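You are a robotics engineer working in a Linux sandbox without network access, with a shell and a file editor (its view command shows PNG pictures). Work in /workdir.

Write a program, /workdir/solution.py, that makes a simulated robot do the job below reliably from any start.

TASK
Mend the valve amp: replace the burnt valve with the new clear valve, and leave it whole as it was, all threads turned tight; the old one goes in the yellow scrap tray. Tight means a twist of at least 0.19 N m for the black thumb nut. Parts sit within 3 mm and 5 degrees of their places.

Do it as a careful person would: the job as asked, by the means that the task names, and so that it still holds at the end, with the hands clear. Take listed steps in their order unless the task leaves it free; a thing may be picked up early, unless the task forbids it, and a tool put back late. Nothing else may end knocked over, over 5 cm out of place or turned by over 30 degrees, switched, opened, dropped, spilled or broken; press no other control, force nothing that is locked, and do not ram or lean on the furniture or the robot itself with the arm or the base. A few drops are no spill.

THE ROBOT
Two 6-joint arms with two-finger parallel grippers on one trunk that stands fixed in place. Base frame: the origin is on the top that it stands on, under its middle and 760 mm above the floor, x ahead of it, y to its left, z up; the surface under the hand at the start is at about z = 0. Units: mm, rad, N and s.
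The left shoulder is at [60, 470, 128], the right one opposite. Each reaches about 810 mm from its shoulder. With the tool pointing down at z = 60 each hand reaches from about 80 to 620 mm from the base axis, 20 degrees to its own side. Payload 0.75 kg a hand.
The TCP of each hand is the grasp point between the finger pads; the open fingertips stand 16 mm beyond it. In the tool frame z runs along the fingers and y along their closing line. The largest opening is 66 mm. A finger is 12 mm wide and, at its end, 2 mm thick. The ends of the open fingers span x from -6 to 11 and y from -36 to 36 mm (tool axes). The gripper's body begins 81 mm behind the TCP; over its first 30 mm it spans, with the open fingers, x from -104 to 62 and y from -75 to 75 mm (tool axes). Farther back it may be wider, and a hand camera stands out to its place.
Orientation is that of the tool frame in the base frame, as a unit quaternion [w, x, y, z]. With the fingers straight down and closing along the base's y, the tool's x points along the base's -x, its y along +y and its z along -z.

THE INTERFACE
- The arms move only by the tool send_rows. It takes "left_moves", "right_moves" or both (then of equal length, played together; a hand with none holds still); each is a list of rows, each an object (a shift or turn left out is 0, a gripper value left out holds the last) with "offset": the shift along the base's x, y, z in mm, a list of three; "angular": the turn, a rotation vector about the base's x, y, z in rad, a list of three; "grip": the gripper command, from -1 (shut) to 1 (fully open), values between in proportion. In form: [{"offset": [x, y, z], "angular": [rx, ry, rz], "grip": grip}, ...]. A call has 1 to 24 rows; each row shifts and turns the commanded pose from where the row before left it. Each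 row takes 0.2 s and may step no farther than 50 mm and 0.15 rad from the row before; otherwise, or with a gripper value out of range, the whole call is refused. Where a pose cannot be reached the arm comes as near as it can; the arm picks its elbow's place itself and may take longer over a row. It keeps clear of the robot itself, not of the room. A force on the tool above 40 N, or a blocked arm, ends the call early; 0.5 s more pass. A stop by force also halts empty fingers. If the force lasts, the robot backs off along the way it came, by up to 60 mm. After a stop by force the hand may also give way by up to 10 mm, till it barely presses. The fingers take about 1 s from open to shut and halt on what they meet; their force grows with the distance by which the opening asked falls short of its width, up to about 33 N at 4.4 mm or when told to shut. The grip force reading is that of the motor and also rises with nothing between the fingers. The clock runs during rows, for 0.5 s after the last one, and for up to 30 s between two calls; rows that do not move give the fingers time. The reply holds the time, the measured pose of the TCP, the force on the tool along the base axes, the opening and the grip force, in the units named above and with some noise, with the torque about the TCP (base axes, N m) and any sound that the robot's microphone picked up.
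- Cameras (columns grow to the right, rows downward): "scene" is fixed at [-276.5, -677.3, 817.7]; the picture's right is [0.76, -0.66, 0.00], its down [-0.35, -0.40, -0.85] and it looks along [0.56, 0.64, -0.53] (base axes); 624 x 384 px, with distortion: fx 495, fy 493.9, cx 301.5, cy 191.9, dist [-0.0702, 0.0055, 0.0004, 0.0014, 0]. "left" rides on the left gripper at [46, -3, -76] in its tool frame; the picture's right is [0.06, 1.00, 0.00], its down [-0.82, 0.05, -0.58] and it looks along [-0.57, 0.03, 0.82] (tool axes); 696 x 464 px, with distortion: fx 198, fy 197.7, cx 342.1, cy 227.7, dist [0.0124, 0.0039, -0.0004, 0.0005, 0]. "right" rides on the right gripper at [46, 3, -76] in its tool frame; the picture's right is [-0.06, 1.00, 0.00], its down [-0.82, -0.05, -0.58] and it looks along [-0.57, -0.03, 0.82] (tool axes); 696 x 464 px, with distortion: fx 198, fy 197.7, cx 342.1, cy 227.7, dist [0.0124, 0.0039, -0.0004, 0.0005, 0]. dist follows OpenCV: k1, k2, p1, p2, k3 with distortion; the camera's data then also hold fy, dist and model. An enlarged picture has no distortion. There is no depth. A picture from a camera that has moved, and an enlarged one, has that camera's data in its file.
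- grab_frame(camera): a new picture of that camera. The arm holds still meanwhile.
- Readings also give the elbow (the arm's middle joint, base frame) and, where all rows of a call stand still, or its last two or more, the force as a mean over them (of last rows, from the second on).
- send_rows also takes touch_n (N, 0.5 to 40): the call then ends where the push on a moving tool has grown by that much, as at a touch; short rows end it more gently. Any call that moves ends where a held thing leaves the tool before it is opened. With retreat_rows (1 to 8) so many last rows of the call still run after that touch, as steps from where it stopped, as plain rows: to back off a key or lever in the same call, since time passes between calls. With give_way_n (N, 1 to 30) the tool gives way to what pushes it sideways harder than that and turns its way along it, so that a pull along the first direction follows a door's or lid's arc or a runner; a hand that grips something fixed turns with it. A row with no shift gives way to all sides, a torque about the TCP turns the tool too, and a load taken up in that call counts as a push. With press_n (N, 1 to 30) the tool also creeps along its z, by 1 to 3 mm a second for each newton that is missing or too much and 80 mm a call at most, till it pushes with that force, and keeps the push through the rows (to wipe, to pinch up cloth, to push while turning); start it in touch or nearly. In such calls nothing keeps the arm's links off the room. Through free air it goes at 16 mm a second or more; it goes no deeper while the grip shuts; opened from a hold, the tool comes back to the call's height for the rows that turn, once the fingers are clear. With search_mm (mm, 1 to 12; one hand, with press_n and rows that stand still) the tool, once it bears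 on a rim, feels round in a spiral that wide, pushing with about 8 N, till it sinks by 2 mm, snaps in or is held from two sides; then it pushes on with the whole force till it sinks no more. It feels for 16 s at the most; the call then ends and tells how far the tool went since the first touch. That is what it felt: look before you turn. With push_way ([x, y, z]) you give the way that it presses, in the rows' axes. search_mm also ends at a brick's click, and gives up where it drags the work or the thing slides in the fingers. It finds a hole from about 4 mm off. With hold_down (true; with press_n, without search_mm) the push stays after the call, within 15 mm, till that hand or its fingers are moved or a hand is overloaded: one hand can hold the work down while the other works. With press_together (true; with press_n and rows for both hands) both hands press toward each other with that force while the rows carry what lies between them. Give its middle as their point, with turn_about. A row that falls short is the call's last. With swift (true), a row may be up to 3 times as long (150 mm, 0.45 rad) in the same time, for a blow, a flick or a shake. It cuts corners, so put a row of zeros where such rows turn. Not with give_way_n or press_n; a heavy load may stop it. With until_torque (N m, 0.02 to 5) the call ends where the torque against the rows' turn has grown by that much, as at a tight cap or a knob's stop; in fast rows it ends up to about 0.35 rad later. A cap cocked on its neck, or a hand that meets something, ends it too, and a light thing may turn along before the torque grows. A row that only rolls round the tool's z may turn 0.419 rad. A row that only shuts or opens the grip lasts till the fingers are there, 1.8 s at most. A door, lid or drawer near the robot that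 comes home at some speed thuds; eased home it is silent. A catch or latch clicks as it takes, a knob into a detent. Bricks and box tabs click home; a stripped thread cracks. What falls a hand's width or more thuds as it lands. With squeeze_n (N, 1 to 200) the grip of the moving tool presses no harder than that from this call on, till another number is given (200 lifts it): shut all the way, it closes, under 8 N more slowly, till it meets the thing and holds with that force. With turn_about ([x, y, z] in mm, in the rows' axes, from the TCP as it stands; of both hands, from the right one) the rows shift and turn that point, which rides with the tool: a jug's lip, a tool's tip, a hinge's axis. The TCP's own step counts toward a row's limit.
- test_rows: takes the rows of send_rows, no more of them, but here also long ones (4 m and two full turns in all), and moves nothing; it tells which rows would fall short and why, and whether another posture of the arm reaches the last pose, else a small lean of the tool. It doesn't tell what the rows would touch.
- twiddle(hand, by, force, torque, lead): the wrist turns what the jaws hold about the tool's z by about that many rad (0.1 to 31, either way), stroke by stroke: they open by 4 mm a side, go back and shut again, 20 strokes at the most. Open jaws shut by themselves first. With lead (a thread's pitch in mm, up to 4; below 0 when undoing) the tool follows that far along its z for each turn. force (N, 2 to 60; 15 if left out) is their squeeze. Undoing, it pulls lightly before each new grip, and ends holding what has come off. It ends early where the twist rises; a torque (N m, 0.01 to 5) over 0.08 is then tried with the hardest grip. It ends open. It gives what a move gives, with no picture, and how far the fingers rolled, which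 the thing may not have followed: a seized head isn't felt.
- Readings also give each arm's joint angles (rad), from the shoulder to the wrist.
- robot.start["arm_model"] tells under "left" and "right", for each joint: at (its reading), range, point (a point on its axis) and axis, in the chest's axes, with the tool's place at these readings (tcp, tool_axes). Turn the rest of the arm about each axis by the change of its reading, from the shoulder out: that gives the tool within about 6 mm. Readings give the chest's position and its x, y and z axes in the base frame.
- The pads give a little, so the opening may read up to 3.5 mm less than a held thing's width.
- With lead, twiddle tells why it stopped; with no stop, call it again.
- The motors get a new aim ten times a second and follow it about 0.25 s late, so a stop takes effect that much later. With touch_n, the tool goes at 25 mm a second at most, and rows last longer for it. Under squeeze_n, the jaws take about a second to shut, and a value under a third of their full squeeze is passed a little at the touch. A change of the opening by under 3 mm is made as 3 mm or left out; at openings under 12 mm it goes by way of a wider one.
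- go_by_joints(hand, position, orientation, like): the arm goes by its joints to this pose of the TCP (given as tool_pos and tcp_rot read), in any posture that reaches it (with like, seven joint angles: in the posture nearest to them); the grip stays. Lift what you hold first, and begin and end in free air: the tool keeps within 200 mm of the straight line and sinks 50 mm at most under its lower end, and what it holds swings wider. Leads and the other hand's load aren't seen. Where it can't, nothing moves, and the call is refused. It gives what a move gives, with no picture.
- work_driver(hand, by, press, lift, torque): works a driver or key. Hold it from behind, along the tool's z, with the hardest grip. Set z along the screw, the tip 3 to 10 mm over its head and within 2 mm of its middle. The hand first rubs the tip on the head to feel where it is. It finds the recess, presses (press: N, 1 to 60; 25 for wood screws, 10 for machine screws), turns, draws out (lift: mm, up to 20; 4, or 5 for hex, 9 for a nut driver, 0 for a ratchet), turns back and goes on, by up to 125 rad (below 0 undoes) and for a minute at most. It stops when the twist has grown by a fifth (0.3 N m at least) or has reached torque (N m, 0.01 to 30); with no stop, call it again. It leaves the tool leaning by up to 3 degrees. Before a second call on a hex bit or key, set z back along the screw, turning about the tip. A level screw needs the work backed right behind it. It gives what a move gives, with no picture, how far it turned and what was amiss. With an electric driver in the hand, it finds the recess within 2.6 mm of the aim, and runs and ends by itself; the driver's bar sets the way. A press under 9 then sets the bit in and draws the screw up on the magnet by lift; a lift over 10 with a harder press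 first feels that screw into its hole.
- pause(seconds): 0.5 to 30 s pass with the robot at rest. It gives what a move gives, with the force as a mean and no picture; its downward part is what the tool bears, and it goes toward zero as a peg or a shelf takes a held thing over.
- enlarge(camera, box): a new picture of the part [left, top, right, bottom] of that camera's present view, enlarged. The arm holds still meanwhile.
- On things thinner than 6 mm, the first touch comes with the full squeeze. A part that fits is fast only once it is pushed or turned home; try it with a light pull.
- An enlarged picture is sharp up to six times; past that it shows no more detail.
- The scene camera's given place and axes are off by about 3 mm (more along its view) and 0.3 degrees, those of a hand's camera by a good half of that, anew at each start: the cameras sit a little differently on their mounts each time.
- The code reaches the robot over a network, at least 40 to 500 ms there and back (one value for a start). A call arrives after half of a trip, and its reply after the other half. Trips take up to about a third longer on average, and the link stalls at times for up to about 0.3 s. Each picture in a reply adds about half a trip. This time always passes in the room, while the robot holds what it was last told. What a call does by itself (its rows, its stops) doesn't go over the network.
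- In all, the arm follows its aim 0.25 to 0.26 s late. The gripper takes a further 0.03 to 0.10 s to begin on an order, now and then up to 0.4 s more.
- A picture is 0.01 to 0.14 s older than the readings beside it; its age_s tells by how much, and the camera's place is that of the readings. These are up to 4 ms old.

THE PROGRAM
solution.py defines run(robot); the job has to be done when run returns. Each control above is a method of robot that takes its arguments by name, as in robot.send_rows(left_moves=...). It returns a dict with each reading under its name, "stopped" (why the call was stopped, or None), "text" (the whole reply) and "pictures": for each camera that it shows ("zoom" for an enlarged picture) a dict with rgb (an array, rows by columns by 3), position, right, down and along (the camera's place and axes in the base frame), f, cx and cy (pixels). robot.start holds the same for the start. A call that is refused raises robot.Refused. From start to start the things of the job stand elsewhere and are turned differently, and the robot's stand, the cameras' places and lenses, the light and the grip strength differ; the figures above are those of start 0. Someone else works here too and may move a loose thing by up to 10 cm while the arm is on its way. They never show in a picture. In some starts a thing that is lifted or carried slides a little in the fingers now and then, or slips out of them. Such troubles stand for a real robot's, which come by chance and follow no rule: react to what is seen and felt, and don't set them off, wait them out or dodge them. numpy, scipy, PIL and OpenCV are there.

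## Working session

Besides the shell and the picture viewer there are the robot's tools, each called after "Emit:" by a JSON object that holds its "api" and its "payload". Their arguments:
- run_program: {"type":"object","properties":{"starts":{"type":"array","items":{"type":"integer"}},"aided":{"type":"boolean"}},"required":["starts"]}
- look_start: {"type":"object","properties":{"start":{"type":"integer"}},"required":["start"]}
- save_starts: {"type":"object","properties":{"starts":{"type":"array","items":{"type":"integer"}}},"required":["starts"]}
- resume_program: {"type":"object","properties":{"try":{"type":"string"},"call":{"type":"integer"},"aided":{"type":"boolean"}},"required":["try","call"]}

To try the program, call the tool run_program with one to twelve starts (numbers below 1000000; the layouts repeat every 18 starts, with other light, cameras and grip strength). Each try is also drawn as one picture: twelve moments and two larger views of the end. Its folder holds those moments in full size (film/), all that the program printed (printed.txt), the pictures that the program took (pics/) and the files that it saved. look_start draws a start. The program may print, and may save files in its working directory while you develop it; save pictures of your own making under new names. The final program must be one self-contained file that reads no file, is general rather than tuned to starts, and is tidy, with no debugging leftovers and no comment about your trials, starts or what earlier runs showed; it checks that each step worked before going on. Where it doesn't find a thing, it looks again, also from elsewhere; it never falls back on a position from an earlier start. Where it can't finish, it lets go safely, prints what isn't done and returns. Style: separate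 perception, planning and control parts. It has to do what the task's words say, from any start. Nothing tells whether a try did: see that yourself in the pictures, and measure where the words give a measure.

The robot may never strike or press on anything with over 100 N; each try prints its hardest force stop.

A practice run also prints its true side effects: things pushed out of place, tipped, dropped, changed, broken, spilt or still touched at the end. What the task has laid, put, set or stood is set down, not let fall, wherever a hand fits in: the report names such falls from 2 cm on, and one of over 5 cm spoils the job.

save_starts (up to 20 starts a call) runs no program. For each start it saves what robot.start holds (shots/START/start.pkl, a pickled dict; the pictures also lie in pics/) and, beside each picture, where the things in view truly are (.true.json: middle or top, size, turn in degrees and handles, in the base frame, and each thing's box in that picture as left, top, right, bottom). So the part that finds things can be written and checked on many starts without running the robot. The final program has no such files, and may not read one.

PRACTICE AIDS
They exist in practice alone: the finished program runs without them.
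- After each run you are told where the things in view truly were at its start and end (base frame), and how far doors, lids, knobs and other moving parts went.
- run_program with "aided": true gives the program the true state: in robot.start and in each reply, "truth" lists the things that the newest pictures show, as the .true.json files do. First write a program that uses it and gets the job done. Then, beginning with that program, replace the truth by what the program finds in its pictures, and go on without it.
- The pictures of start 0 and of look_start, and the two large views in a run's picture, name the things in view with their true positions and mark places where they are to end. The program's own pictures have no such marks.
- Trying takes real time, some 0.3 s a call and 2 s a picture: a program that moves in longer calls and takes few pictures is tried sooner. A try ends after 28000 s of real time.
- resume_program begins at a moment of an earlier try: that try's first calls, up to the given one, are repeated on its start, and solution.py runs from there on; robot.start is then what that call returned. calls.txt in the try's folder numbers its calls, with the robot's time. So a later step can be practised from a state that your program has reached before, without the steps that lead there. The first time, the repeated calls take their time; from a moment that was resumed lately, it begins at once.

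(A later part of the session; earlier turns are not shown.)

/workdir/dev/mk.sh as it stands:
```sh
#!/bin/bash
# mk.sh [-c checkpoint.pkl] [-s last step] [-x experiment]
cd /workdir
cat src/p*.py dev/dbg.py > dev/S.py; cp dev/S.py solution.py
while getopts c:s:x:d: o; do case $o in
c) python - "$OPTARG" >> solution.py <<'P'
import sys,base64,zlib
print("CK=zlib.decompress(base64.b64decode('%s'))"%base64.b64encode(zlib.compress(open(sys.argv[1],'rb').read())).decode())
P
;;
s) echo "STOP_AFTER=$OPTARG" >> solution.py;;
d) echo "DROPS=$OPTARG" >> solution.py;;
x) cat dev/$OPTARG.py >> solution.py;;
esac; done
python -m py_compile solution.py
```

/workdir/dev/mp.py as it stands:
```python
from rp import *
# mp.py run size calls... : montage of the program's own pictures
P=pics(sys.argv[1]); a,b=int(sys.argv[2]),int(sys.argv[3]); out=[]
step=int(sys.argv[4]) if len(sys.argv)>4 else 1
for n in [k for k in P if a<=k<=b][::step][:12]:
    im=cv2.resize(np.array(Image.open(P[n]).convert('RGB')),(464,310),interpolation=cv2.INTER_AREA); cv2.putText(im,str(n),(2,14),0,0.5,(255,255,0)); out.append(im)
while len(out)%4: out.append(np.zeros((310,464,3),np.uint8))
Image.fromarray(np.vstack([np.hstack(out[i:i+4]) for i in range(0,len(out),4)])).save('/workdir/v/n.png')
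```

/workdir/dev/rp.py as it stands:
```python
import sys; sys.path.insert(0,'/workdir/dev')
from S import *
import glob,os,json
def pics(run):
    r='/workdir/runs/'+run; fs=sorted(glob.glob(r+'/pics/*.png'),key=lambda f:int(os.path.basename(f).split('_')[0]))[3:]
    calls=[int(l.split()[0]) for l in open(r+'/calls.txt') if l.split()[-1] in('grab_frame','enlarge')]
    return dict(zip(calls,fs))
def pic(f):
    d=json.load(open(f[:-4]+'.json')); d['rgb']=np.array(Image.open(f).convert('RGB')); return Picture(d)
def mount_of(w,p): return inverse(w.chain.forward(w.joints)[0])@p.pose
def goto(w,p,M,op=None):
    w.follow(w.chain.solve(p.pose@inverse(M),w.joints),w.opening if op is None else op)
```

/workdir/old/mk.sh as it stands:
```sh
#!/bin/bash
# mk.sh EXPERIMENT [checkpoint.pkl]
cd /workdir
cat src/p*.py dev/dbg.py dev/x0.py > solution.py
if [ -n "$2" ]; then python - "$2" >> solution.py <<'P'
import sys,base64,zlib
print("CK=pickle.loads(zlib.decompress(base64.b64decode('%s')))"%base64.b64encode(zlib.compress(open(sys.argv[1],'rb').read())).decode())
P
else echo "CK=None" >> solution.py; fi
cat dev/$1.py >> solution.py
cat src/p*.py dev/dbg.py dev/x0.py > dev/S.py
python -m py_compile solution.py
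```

View /workdir/v/n.png

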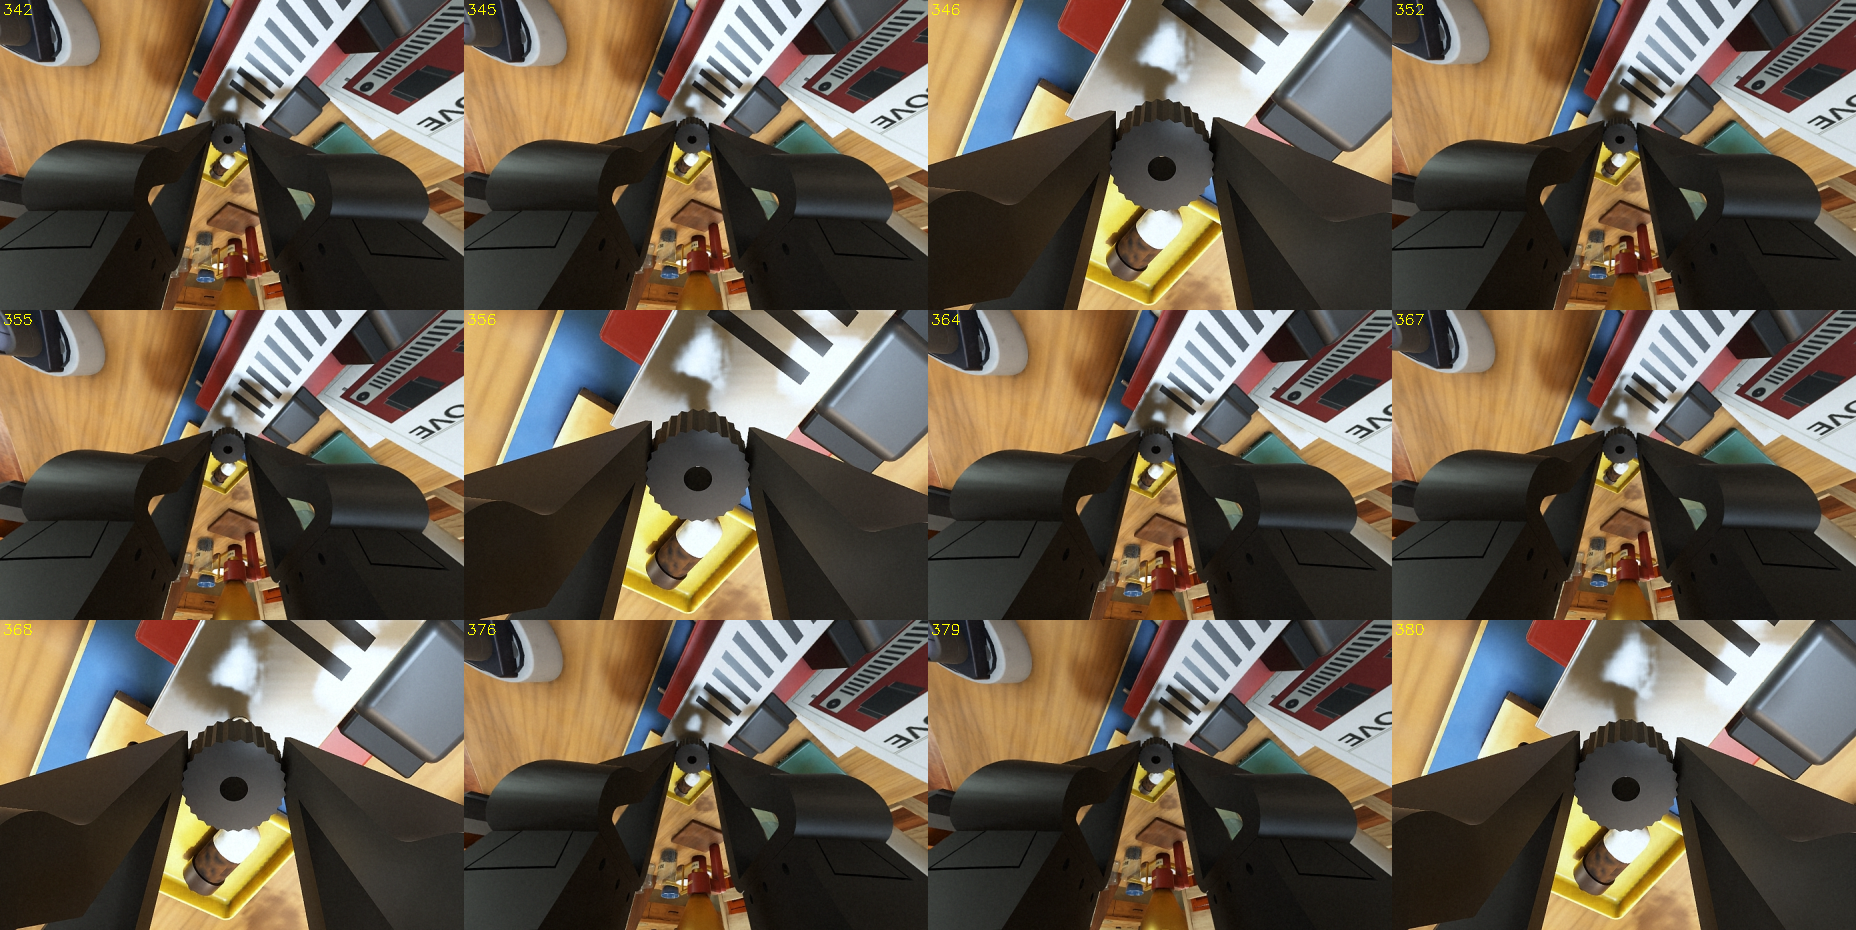

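```bash
cd /workdir && bash dev/mk.sh -s 9
```

```text
(no output)
```

Emit:
{"api": "run_program", "payload": {"starts": [247,257], "aided": true}}

```text
start 247: the program ran to its end; ended at 581 s after 414 calls; force stops 0; side effects: none; picture: runs/092_start247/film.png
truly, at the start (base frame, mm): red valve amp middle [258.0, 150.0, 88.0], turned -90.0 degrees; steel valve guard middle [240.0, 150.0, 146.0], turned -90.0 degrees; clear valve middle [240.0, 186.0, 103.0], turned -90.0 degrees; clear valve middle [220.0, -35.0, 54.0], turned -90.0 degrees; black thumb nut middle [240.0, 242.0, 158.0], turned -90.0 degrees; black thumb nut middle [240.0, 58.0, 158.0], turned -90.0 degrees; burnt valve middle [240.0, 114.0, 103.0], turned -90.0 degrees; amp scrap top [309.0, -82.0, 15.0], turned -90.0 degrees; music box lid middle [268.0, -630.0, 80.0], turned to -0.0 degrees (shut 0.0, open 100.0); coffee mill crank middle [490.0, -383.0, 101.0], turned to 0.0 degrees (shut 0.0, open 360.0); coffee bean jar middle [470.0, -470.0, 50.0], turned -90.0 degrees; valve amp leaflet middle [464.0, 356.0, 133.0], turned -90.0 degrees; music box crank middle [280.0, -657.0, 40.0], turned to 0.0 degrees (shut 0.0, open 360.0); music box middle [270.0, -630.0, 38.0], turned -90.0 degrees; coffee pot middle [270.0, -263.0, 45.0], turned 90.0 degrees; soda stand head middle [530.0, 70.0, 385.0], slid to 0.0 (shut 0.0, open 150.0)
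truly, at the end (base frame, mm): red valve amp middle [258.0, 150.0, 88.0], turned -90.0 degrees; steel valve guard middle [240.0, 149.0, 146.0], turned -90.0 degrees; clear valve middle [240.0, 186.0, 103.0], turned -90.0 degrees; clear valve middle [240.0, 114.0, 103.0], turned -90.0 degrees; black thumb nut middle [274.0, 420.0, 17.0], turned -116.0 degrees; black thumb nut middle [239.0, 58.0, 158.0], turned -134.0 degrees; burnt valve middle [309.0, -77.0, 31.0], turned -173.0 degrees; amp scrap top [309.0, -82.0, 15.0], turned -90.0 degrees; repair work board middle [265.0, 150.0, 13.0], turned -90.0 degrees; yellow scrap tray middle [309.0, -82.0, 22.0], turned -90.0 degrees; music box lid middle [268.0, -630.0, 80.0], turned to -0.0 degrees (shut 0.0, open 100.0); coffee mill crank middle [490.0, -383.0, 101.0], turned to 0.0 degrees (shut 0.0, open 360.0); soda bottle middle [520.0, -60.0, 98.0], turned 90.0 degrees; coffee bean jar middle [470.0, -470.0, 50.0], turned -90.0 degrees; soda stand head middle [530.0, 70.0, 385.0], slid to 0.0 (shut 0.0, open 150.0); music box crank middle [280.0, -657.0, 40.0], turned to 0.0 degrees (shut 0.0, open 360.0)
truly, parts that move: music box lid turns from 0 (shut) to 100 (open) degrees: -0 at the start, -0 to -0 on the way, -0 at the end; coffee mill crank turns from 0 (shut) to 360 (open) degrees: 0 at the start, 0 to 0 on the way, 0 at the end; music box crank turns from 0 (shut) to 360 (open) degrees: 0 at the start, 0 to 0 on the way, 0 at the end; soda stand head slides from 0 (shut) to 150 (open) mm: 0 at the start, 0 to 0 on the way, 0 at the end; soda siphon stand gas button slides from 0 (shut) to 6 (open) mm: -0 at the start, -0 to -0 on the way, -0 at the end
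Trouble: the thumb nut is not where it should be.
Thumb nut 1 is tight at 0.37 N m.

start 257: the program ran to its end; ended at 608 s after 430 calls; force stops 0; side effects: none; picture: runs/092_start257/film.png
truly, at the start (base frame, mm): red valve amp middle [258.0, 150.0, 88.0], turned -90.0 degrees; steel valve guard middle [240.0, 150.0, 146.0], turned -90.0 degrees; clear valve middle [240.0, 186.0, 103.0], turned -90.0 degrees; clear valve middle [220.0, -35.0, 54.0], turned -90.0 degrees; black thumb nut middle [240.0, 242.0, 158.0], turned -90.0 degrees; black thumb nut middle [240.0, 58.0, 158.0], turned -90.0 degrees; burnt valve middle [240.0, 114.0, 103.0], turned -90.0 degrees; amp scrap top [309.0, -82.0, 15.0], turned -90.0 degrees; valve amp leaflet middle [464.0, 356.0, 133.0], turned -90.0 degrees; music box lid middle [268.0, -630.0, 80.0], turned to -0.0 degrees (shut 0.0, open 100.0); coffee mill crank middle [490.0, -383.0, 101.0], turned to 0.0 degrees (shut 0.0, open 360.0); coffee bean jar middle [470.0, -470.0, 50.0], turned -90.0 degrees; soda stand head middle [530.0, 70.0, 385.0], slid to 0.0 (shut 0.0, open 150.0); music box crank middle [280.0, -657.0, 40.0], turned to 0.0 degrees (shut 0.0, open 360.0); coffee pot middle [270.0, -263.0, 45.0], turned 90.0 degrees; music box middle [270.0, -630.0, 38.0], turned -90.0 degrees
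truly, at the end (base frame, mm): red valve amp middle [258.0, 150.0, 88.0], turned -90.0 degrees; steel valve guard middle [241.0, 149.0, 146.0], turned -90.0 degrees; clear valve middle [240.0, 186.0, 103.0], turned -90.0 degrees; clear valve middle [240.0, 114.0, 103.0], turned -89.0 degrees; black thumb nut middle [274.0, 421.0, 17.0], turned -106.0 degrees; black thumb nut middle [240.0, 58.0, 158.0], turned -157.0 degrees; burnt valve middle [313.0, -77.0, 31.0], turned 172.0 degrees; amp scrap top [310.0, -83.0, 15.0], turned -90.0 degrees; repair work board middle [265.0, 150.0, 13.0], turned -90.0 degrees; yellow scrap tray middle [310.0, -83.0, 22.0], turned -90.0 degrees; music box lid middle [268.0, -630.0, 80.0], turned to -0.0 degrees (shut 0.0, open 100.0); coffee mill crank middle [490.0, -383.0, 101.0], turned to 0.0 degrees (shut 0.0, open 360.0); soda bottle middle [520.0, -60.0, 98.0], turned 90.0 degrees; coffee bean jar middle [470.0, -470.0, 50.0], turned -90.0 degrees; soda stand head middle [530.0, 70.0, 385.0], slid to 0.0 (shut 0.0, open 150.0); music box crank middle [280.0, -657.0, 40.0], turned to 0.0 degrees (shut 0.0, open 360.0)
truly, parts that move: music box lid turns from 0 (shut) to 100 (open) degrees: -0 at the start, -0 to -0 on the way, -0 at the end; coffee mill crank turns from 0 (shut) to 360 (open) degrees: 0 at the start, 0 to 0 on the way, 0 at the end; soda stand head slides from 0 (shut) to 150 (open) mm: 0 at the start, 0 to 0 on the way, 0 at the end; music box crank turns from 0 (shut) to 360 (open) degrees: 0 at the start, 0 to 0 on the way, 0 at the end; soda siphon stand gas button slides from 0 (shut) to 6 (open) mm: -0 at the start, -0 to -0 on the way, -0 at the end
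Trouble: the guard is not where it should be.
Thumb nut 1 is tight at 0.38 N m.
```

```bash
cd /workdir && cat bak/src_v11/p*.py > solution.py; cd dev; python mp.py 091_start257 243 295
```

```text
(no output)
```

View /workdir/v/n.png

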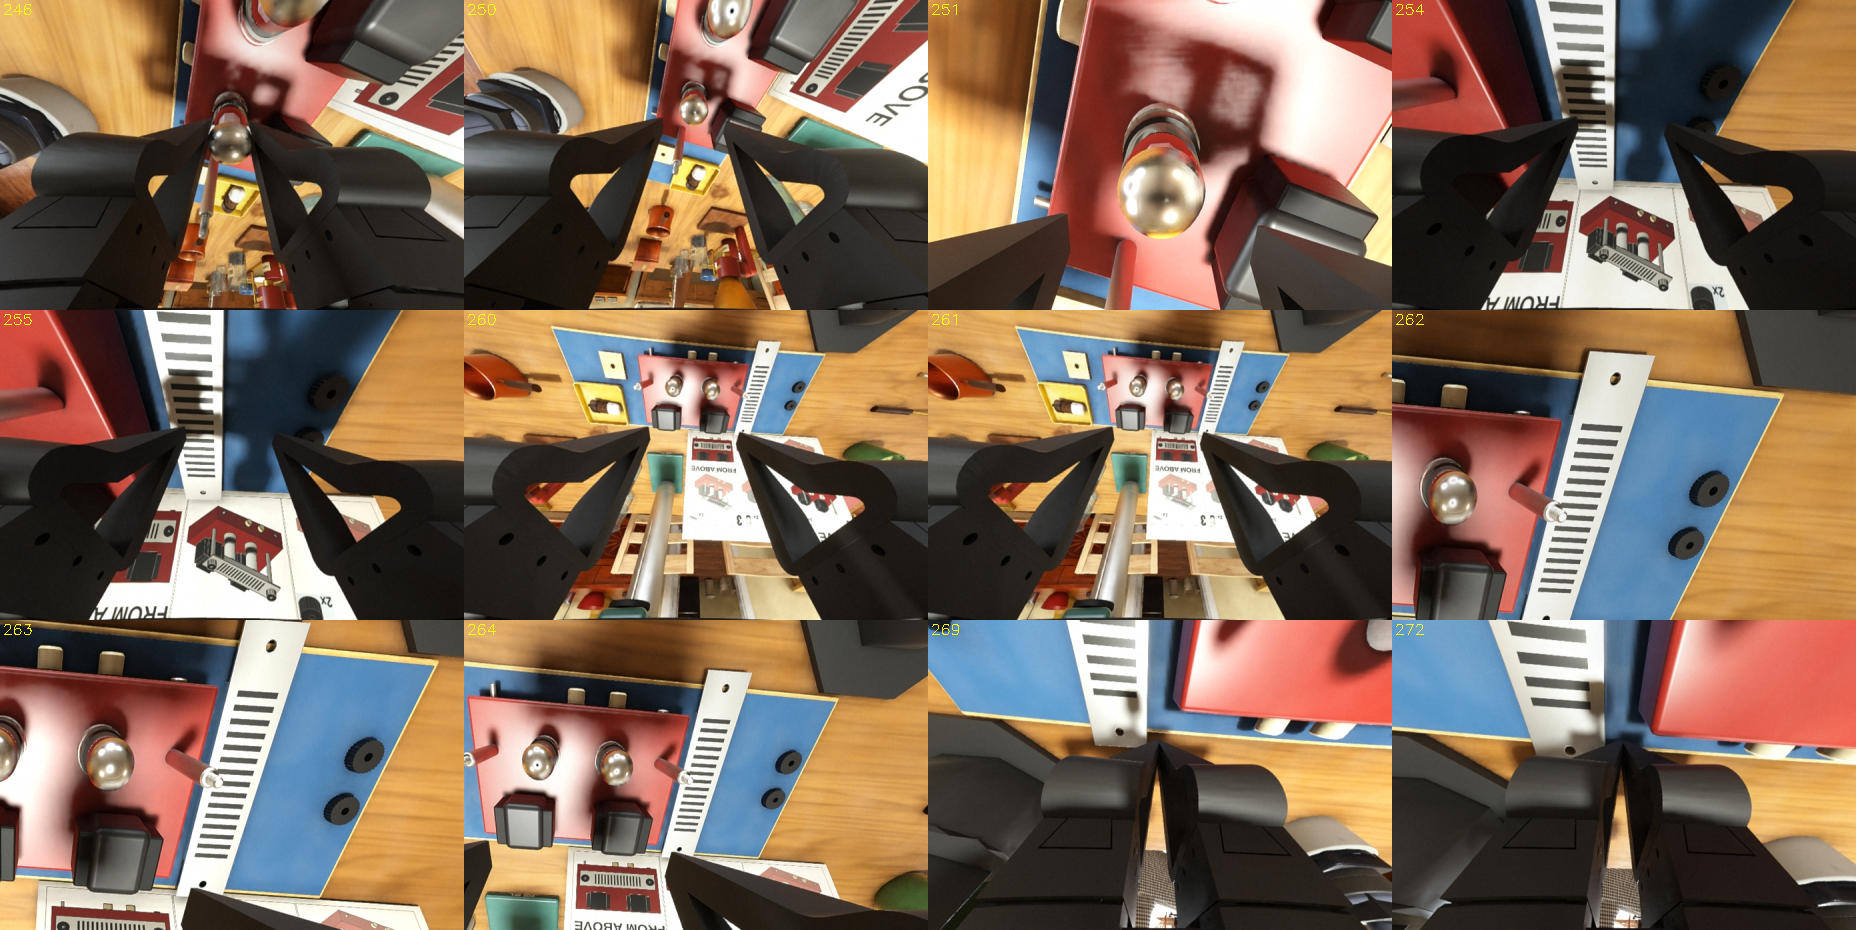

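```bash
cd /workdir && ls src bak && cat src/p*.py | md5sum && cat bak/src_v11/p*.py | md5sum && md5sum solution.py && wc -l solution.py && ls runs | tail -20
```

```text
bak:
src_v1
src_v10
src_v11
src_v2
src_v3
src_v4
src_v5
src_v6
src_v7
src_v8
src_v9
src_v9b
v1.py

src:
p1_geometry.py
p2_parts.py
p3_perception.py
p3_search.py
p4_planning.py
p5_control.py
p6_job.py
97ac501e04c03a96754662c9befba667  -
97ac501e04c03a96754662c9befba667  -
97ac501e04c03a96754662c9befba667  solution.py
2273 solution.py
085_start123
086_start118
087_start118
088_start123
089_start122
090_start117
091_start247
091_start248
091_start249
091_start250
091_start251
091_start252
091_start253
091_start254
091_start255
091_start256
091_start257
091_start258
092_start247
092_start257
```

```bash
cd /workdir && grep -v "lag\|settled" runs/092_start247/log.txt | cut -c1-220 | tail -120
```

```text
#346 14r [0.0 0.0 0.0] -5.68 until_torque=0.3 t 482.8 p [240.6 60.6 177.8] J6 -2.838 F [1.3 -3.0 -1.3] T [0.00 0.05 0.07] op 24.1 18.7  
   offset nut0 0.0 5.9 0.0
   turned 5.669 twist 0.07
- regrip
#347 1r [0.0 0.0 0.0] 0.00 g50 t 484.0 p [240.3 61.1 177.9] J6 -2.847 F [-0.3 -1.7 -0.7] T [0.02 0.07 0.04] op 50.2 0.1  
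#348 14r [0.0 0.0 0.0] 5.69 t 487.4 p [240.9 60.2 179.7] J6 2.833 F [3.4 -4.2 1.7] T [0.07 -0.02 -0.09] op 50.2 0.1  
#349 look board:92/0.68 amp:108/0.88 guard:337/0.93 nut0:73/0.85 | hand [-23.9 -93.1 167.1 -0.8 -0.3 98.2] corr [-0.2 0.4 -1.0 0.1 -0.0 0.3]
#350 2r [0.2 0.0 -5.8] -0.01 t 488.8 p [239.5 61.4 178.5] J6 2.840 F [0.1 -1.2 0.6] T [-0.02 -0.01 0.03] op 50.2 0.1  
#351 2r [-0.3 0.8 4.6] 0.01 t 489.8 p [239.6 61.1 178.5] J6 2.840 F [1.6 -4.4 1.0] T [0.07 -0.02 -0.03] op 50.2 0.1  
   bear 0 [-0.1 0.3 -0.0 0.2 0.0 -0.2]
#352 1r [0.0 0.0 0.0] 0.00 g0 squeeze_n=22 t 491.6 p [239.5 60.5 178.0] J6 2.840 F [2.0 -4.8 1.1] T [-0.06 0.09 -0.03] op 23.4 19.2  
#353 14r [0.0 0.0 0.0] -5.69 until_torque=0.3 t 495.1 p [240.5 60.7 177.4] J6 -2.840 F [-0.2 0.4 -1.7] T [0.05 0.05 0.03] op 23.4 19.4  
   offset nut0 0.0 5.0 0.0
   turned 5.680 twist 0.03
- regrip
#354 1r [0.0 0.0 0.0] 0.00 g50 t 496.3 p [240.0 61.4 177.5] J6 -2.848 F [0.6 1.2 -1.6] T [-0.02 -0.06 0.02] op 50.2 0.0  
#355 14r [0.0 0.0 0.0] 5.69 t 499.7 p [239.4 61.7 177.4] J6 2.831 F [0.5 -0.2 -0.9] T [0.04 -0.02 -0.06] op 50.2 0.0  
#356 look board:90/0.76 amp:109/0.85 guard:339/0.91 nut0:74/0.85 | hand [-24.7 -91.7 165.5 -0.4 0.1 98.0] corr [0.5 0.2 -0.2 0.1 -0.0 0.2]
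#357 2r [-0.3 -0.8 -8.0] -0.01 t 501.1 p [239.2 61.4 177.1] J6 2.838 F [-1.9 2.3 0.5] T [0.04 0.02 0.03] op 50.2 0.1  
#358 2r [0.1 0.6 -0.4] -0.00 t 502.1 p [238.9 62.1 175.6] J6 2.834 F [-1.0 3.6 -1.8] T [0.05 -0.05 0.02] op 50.2 0.0  
#359 2r [-0.1 0.5 5.3] 0.01 t 503.2 p [238.7 62.2 175.8] J6 2.834 F [-0.6 -0.1 -1.0] T [0.02 -0.05 -0.02] op 50.2 0.1  
   bear 0 [0.2 -0.1 -0.2 0.0 -0.0 -0.0]
#360 1r [0.0 0.0 0.0] 0.00 g0 squeeze_n=22 t 505.2 p [239.3 62.2 175.8] J6 2.834 F [-0.2 -0.7 0.7] T [0.04 -0.03 -0.01] op 22.4 19.3  
#361 14r [0.0 0.0 0.0] -5.68 until_torque=0.3 t 508.8 p [239.1 62.1 175.1] J6 -2.843 F [-0.3 0.4 -0.2] T [0.17 0.04 0.05] op 22.4 19.0  
   offset nut0 0.0 4.1 0.0
   turned 5.677 twist 0.06
- regrip
#362 1r [0.0 0.0 0.0] 0.00 g50 t 510.0 p [238.9 62.3 175.2] J6 -2.852 F [-1.1 1.9 -1.3] T [-0.02 -0.04 0.06] op 50.5 0.1  
#363 14r [0.0 0.0 0.0] 5.70 t 513.4 p [238.3 61.4 175.3] J6 2.836 F [1.6 -3.4 -0.2] T [0.03 0.02 -0.04] op 50.5 0.1  
#364 look board:83/0.67 amp:112/0.88 guard:343/0.92 nut0:75/0.85 | hand [-25.9 -92.2 163.4 -0.2 0.7 98.3] corr [0.3 0.0 -0.1 0.0 0.1 0.0]
#365 2r [0.7 -0.9 -0.3] -0.01 t 514.8 p [239.0 60.2 175.5] J6 2.841 F [0.7 -2.1 -0.2] T [-0.03 0.06 0.00] op 50.5 0.1  
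#366 2r [0.0 1.5 0.2] -0.00 t 515.8 p [239.0 61.1 175.4] J6 2.836 F [1.4 -2.8 0.8] T [0.01 0.01 0.05] op 50.5 0.0  
#367 2r [-0.4 -1.0 -0.1] 0.00 t 516.8 p [239.0 61.1 175.3] J6 2.836 F [-0.6 0.9 -1.4] T [-0.07 -0.01 0.03] op 50.5 0.0  
   bear 0 [0.0 0.0 0.1 0.0 0.0 0.0]
#368 1r [0.0 0.0 0.0] 0.00 g0 squeeze_n=22 t 518.6 p [239.1 61.2 175.5] J6 2.836 F [0.2 0.9 0.4] T [-0.02 -0.12 0.04] op 23.1 19.4  
#369 14r [0.0 0.0 0.0] -5.68 until_torque=0.3 t 522.2 p [239.7 60.8 174.9] J6 -2.841 F [1.1 -4.6 0.4] T [0.10 0.00 0.06] op 22.4 17.2  
   offset nut0 0.0 3.2 0.0
   turned 5.679 twist 0.06
- regrip
#370 1r [0.0 0.0 0.0] 0.00 g50 t 523.4 p [239.7 60.8 174.9] J6 -2.850 F [2.1 -4.2 0.2] T [0.03 -0.03 0.05] op 49.5 0.0  
#371 14r [0.0 0.0 0.0] 5.70 t 526.8 p [239.1 60.9 176.5] J6 2.834 F [0.5 0.0 -1.3] T [0.02 0.07 -0.01] op 49.5 0.0  
#372 look board:88/0.74 amp:111/0.90 guard:338/0.91 nut0:74/0.85 | hand [-25.2 -93.1 164.3 -0.3 0.4 98.2] corr [0.1 -0.4 -0.4 -0.1 -0.1 -0.0]
#373 2r [-2.6 2.6 0.9] -0.02 t 528.2 p [239.7 62.9 175.2] J6 2.841 F [3.1 -6.2 0.7] T [0.01 0.07 0.04] op 49.5 0.1  
#374 2r [2.6 -2.7 -1.2] -0.01 t 529.2 p [239.3 62.1 175.7] J6 2.827 F [-1.0 0.2 -1.1] T [0.05 -0.03 0.03] op 49.5 0.1  
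#375 2r [0.5 -0.1 -6.1] 0.01 t 530.2 p [239.8 61.0 175.6] J6 2.831 F [0.6 0.3 1.7] T [0.06 0.03 -0.03] op 49.5 0.1  
#376 2r [-0.2 0.4 -0.0] 0.00 t 531.2 p [239.5 62.6 174.4] J6 2.836 F [-1.6 3.1 -1.3] T [-0.10 0.02 -0.06] op 49.5 0.2  
#377 2r [0.1 0.7 5.2] -0.00 t 532.5 p [239.9 63.7 174.2] J6 2.836 F [-0.2 1.5 -1.9] T [0.03 0.06 -0.03] op 49.5 0.0  
   bear 0 [-0.4 -1.1 0.2 -0.3 -0.0 0.1]
#378 1r [0.0 0.0 0.0] 0.00 g0 squeeze_n=22 t 534.3 p [238.9 63.4 174.4] J6 2.836 F [-0.4 0.6 -0.6] T [0.07 0.10 -0.01] op 23.8 18.4  
#379 14r [0.0 0.0 0.0] -5.68 until_torque=0.3 t 537.8 p [237.6 63.1 173.9] J6 -2.840 F [-2.5 6.0 -0.4] T [0.01 -0.11 0.07] op 23.8 18.5  
   offset nut0 0.0 2.2 0.0
   turned 5.676 twist 0.07
- regrip
#380 1r [0.0 0.0 0.0] 0.00 g50 t 539.4 p [237.3 63.5 173.8] J6 -2.841 F [-1.0 1.8 -0.7] T [-0.06 -0.01 -0.03] op 49.8 0.1  
#381 14r [0.0 0.0 0.0] 5.69 t 542.9 p [237.7 60.8 175.0] J6 2.831 F [-0.6 -2.1 -1.1] T [-0.02 -0.02 -0.01] op 49.8 0.2  
#382 look board:92/0.77 amp:121/0.87 guard:341/0.91 nut0:75/0.83 | hand [-26.2 -92.9 162.9 0.1 0.2 97.6] corr [0.5 0.1 -0.3 0.0 0.1 -0.0]
#383 2r [0.8 2.7 0.6] -0.01 t 544.2 p [239.0 61.4 172.8] J6 2.838 F [2.0 -5.9 2.5] T [0.01 0.05 0.07] op 49.8 0.1  
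#384 2r [-1.3 -3.8 -2.1] 0.00 t 545.2 p [239.0 61.4 172.8] J6 2.838 F [0.6 0.1 -0.9] T [0.02 0.09 -0.03] op 49.8 0.1  
   bear 0 [0.0 0.0 0.0 0.0 0.0 0.0]
#385 1r [0.0 0.0 0.0] 0.00 g0 squeeze_n=22 t 547.1 p [238.7 61.2 174.3] J6 2.838 F [0.8 -0.1 -0.4] T [0.03 -0.02 0.01] op 24.1 18.9  
#386 14r [0.0 0.0 0.0] -5.69 until_torque=0.3 t 550.6 p [239.2 61.4 173.1] J6 -2.847 F [1.5 -2.8 0.6] T [-0.05 0.00 0.07] op 24.1 19.3  
   offset nut0 0.0 1.3 0.0
   turned 5.686 twist 0.07
- regrip
#387 1r [0.0 0.0 0.0] 0.00 g50 t 551.8 p [239.1 61.2 173.1] J6 -2.854 F [1.2 -1.8 -0.6] T [0.06 -0.02 0.06] op 50.2 0.1  
#388 14r [0.0 0.0 0.0] 5.70 t 555.2 p [238.6 60.6 173.9] J6 2.840 F [1.3 -1.5 1.0] T [0.02 0.04 -0.03] op 50.2 0.1  
#389 look board:90/0.81 amp:128/0.88 guard:343/0.92 nut0:75/0.81 | hand [-25.2 -93.4 161.9 -0.1 -0.2 98.1] corr [0.5 -0.1 -0.3 0.1 0.1 -0.0]
#390 2r [0.1 0.5 -5.8] -0.02 t 556.6 p [238.7 61.8 173.3] J6 2.845 F [-1.9 2.8 -1.0] T [-0.06 -0.01 0.03] op 50.2 0.2  
#391 2r [-0.2 -0.2 6.3] 0.01 t 557.6 p [238.4 62.1 173.2] J6 2.841 F [-0.7 2.2 -0.9] T [0.05 -0.02 0.05] op 50.2 0.0  
   bear 0 [0.3 -0.3 0.1 -0.1 -0.1 0.3]
#392 1r [0.0 0.0 0.0] 0.00 g0 squeeze_n=22 t 559.5 p [238.7 61.2 173.2] J6 2.841 F [-0.1 -0.3 0.2] T [0.01 -0.12 0.02] op 23.1 19.2  
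#393 7r [0.0 0.0 0.0] -2.63 until_torque=0.3 t 561.6 p [237.9 62.5 173.0] J6 0.220 F [-2.6 3.6 0.5] T [0.05 -0.08 0.06] op 23.1 19.5  
   offset nut0 0.0 0.4 0.0
   turned 2.625 twist 0.06
- regrip
#394 1r [0.0 0.0 0.0] 0.00 g50 t 562.9 p [238.1 62.0 173.0] J6 0.216 F [-0.6 1.7 -1.4] T [0.05 0.06 0.04] op 50.2 0.0  
#395 5r [0.0 0.0 0.0] 1.78 t 564.5 p [238.3 61.4 175.4] J6 1.976 F [-1.0 3.6 -1.6] T [-0.04 0.03 -0.03] op 50.2 0.0  
#396 look board:51/0.84 amp:103/0.85 guard:168/0.99 nut0:71/0.80 | hand [-25.3 -92.6 164.0 0.4 0.0 48.7] corr [0.5 -0.1 0.3 -0.1 0.2 0.1]
#397 2r [0.9 3.6 -0.1] -0.02 t 565.8 p [239.0 61.0 172.5] J6 1.969 F [1.7 -4.2 0.3] T [-0.04 -0.03 0.04] op 50.2 0.1  
#398 2r [-2.4 -0.7 -0.4] 0.00 t 566.9 p [239.1 61.7 171.2] J6 1.969 F [3.1 -5.0 1.0] T [0.08 0.01 -0.02] op 50.2 0.0  
#399 2r [1.8 -2.7 -2.1] -0.01 t 567.9 p [239.6 61.0 171.2] J6 1.969 F [0.9 -2.0 0.7] T [0.09 0.00 -0.06] op 50.2 0.1  
   bear 0 [-0.5 0.7 -0.0 0.1 0.0 0.0]
#400 1r [0.0 0.0 0.0] 0.00 g0 squeeze_n=200 t 569.3 p [238.4 61.6 171.1] J6 1.969 F [1.5 -1.4 1.0] T [0.16 0.13 0.04] op 22.1 32.6  
#401 1r [0.0 0.0 0.0] -0.15 t 570.1 p [238.4 61.7 171.1] J6 1.826 F [-2.3 0.7 -0.6] T [-0.03 -0.11 0.09] op 22.1 33.2  
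   offset nut0 0.0 -0.0 0.0
   turned 0.144 twist 0.09
#402 1r [0.0 0.0 0.0] -0.15 t 571.0 p [238.4 61.7 171.0] J6 1.679 F [-1.5 -0.4 2.3] T [-0.15 -0.21 0.06] op 22.1 33.1  
   offset nut0 0.0 -0.0 0.0
   turned 0.147 twist 0.05
#403 1r [0.0 0.0 0.0] -0.15 t 571.8 p [238.3 61.8 171.0] J6 1.524 F [-1.2 1.6 -0.6] T [0.00 -0.12 0.06] op 22.1 33.0  
   offset nut0 0.0 -0.0 0.0
   turned 0.155 twist 0.06
#404 1r [0.0 0.0 0.0] -0.15 t 572.6 p [238.3 61.8 171.0] J6 1.381 F [-1.3 2.3 -0.1] T [-0.10 -0.08 0.05] op 22.1 32.9  
   offset nut0 0.0 -0.0 0.0
   turned 0.143 twist 0.05
#405 1r [0.0 0.0 0.0] -0.15 t 573.4 p [238.3 61.9 170.9] J6 1.230 F [-0.7 0.1 2.6] T [-0.12 -0.11 0.09] op 22.1 33.0  
   offset nut0 0.0 -0.0 0.0
   turned 0.151 twist 0.09
#406 1r [0.0 0.0 0.0] -0.15 t 574.3 p [238.3 61.9 170.9] J6 1.079 F [-0.9 0.4 3.2] T [-0.30 -0.06 0.14] op 22.1 32.7  
   offset nut0 0.0 -0.0 0.0
   turned 0.150 twist 0.13
#407 1r [0.0 0.0 0.0] -0.15 t 575.1 p [238.3 62.0 170.9] J6 0.934 F [-0.9 1.9 1.2] T [-0.22 0.07 0.27] op 22.1 33.4  
   offset nut0 0.0 -0.0 0.0
   turned 0.146 twist 0.27
#408 1r [0.0 0.0 0.0] -0.07 t 575.9 p [238.3 62.0 170.9] J6 0.869 F [-0.5 0.9 1.1] T [0.05 0.09 0.33] op 22.1 33.0  
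   offset nut0 0.0 -0.0 0.0
   turned 0.065 twist 0.33
#409 1r [0.0 0.0 0.0] -0.07 t 576.7 p [238.4 62.0 170.9] J6 0.801 F [-0.4 0.7 0.0] T [0.09 0.06 0.37] op 22.1 32.9  
   offset nut0 0.0 -0.0 0.0
   turned 0.067 twist 0.37
#410 1r [0.0 0.0 0.0] -0.07 t 577.5 p [238.5 62.0 170.9] J6 0.733 F [-0.7 -0.9 2.2] T [0.06 0.15 0.44] op 22.1 33.3  
   offset nut0 0.0 -0.0 0.0
   turned 0.069 twist 0.44
#411 1r [0.0 0.0 0.0] 0.00 g40 t 578.6 p [239.0 61.6 171.1] J6 0.710 F [-0.3 1.0 -0.9] T [-0.08 0.03 -0.08] op 40.3 0.1  
#412 5r [-0.3 0.3 43.0] -0.00 t 580.2 p [239.7 59.7 207.8] J6 0.714 F [0.4 0.4 -2.4] T [-0.02 -0.03 -0.01] op 40.3 0.1  
#413 look board:70/0.97 amp:80/0.89 guard:278/0.97 nut0:56/0.82 | hand [-23.7 -94.1 196.3 -0.2 -0.3 -23.6] corr [0.5 0.1 0.2 -0.1 0.1 -0.0]
#414 look board:91/0.90 amp:83/0.93 guard:345/0.97 nut0:155/0.87 | hand [-23.9 -94.1 196.4 -0.2 -0.3 -23.6] corr [-0.2 0.0 0.1 -0.0 -0.0 -0.0]
   offset nut0 0.0 -0.2 0.0
== STEP 10 screw the second thumb nut tight call 414
cpu 32.127587807000005
```

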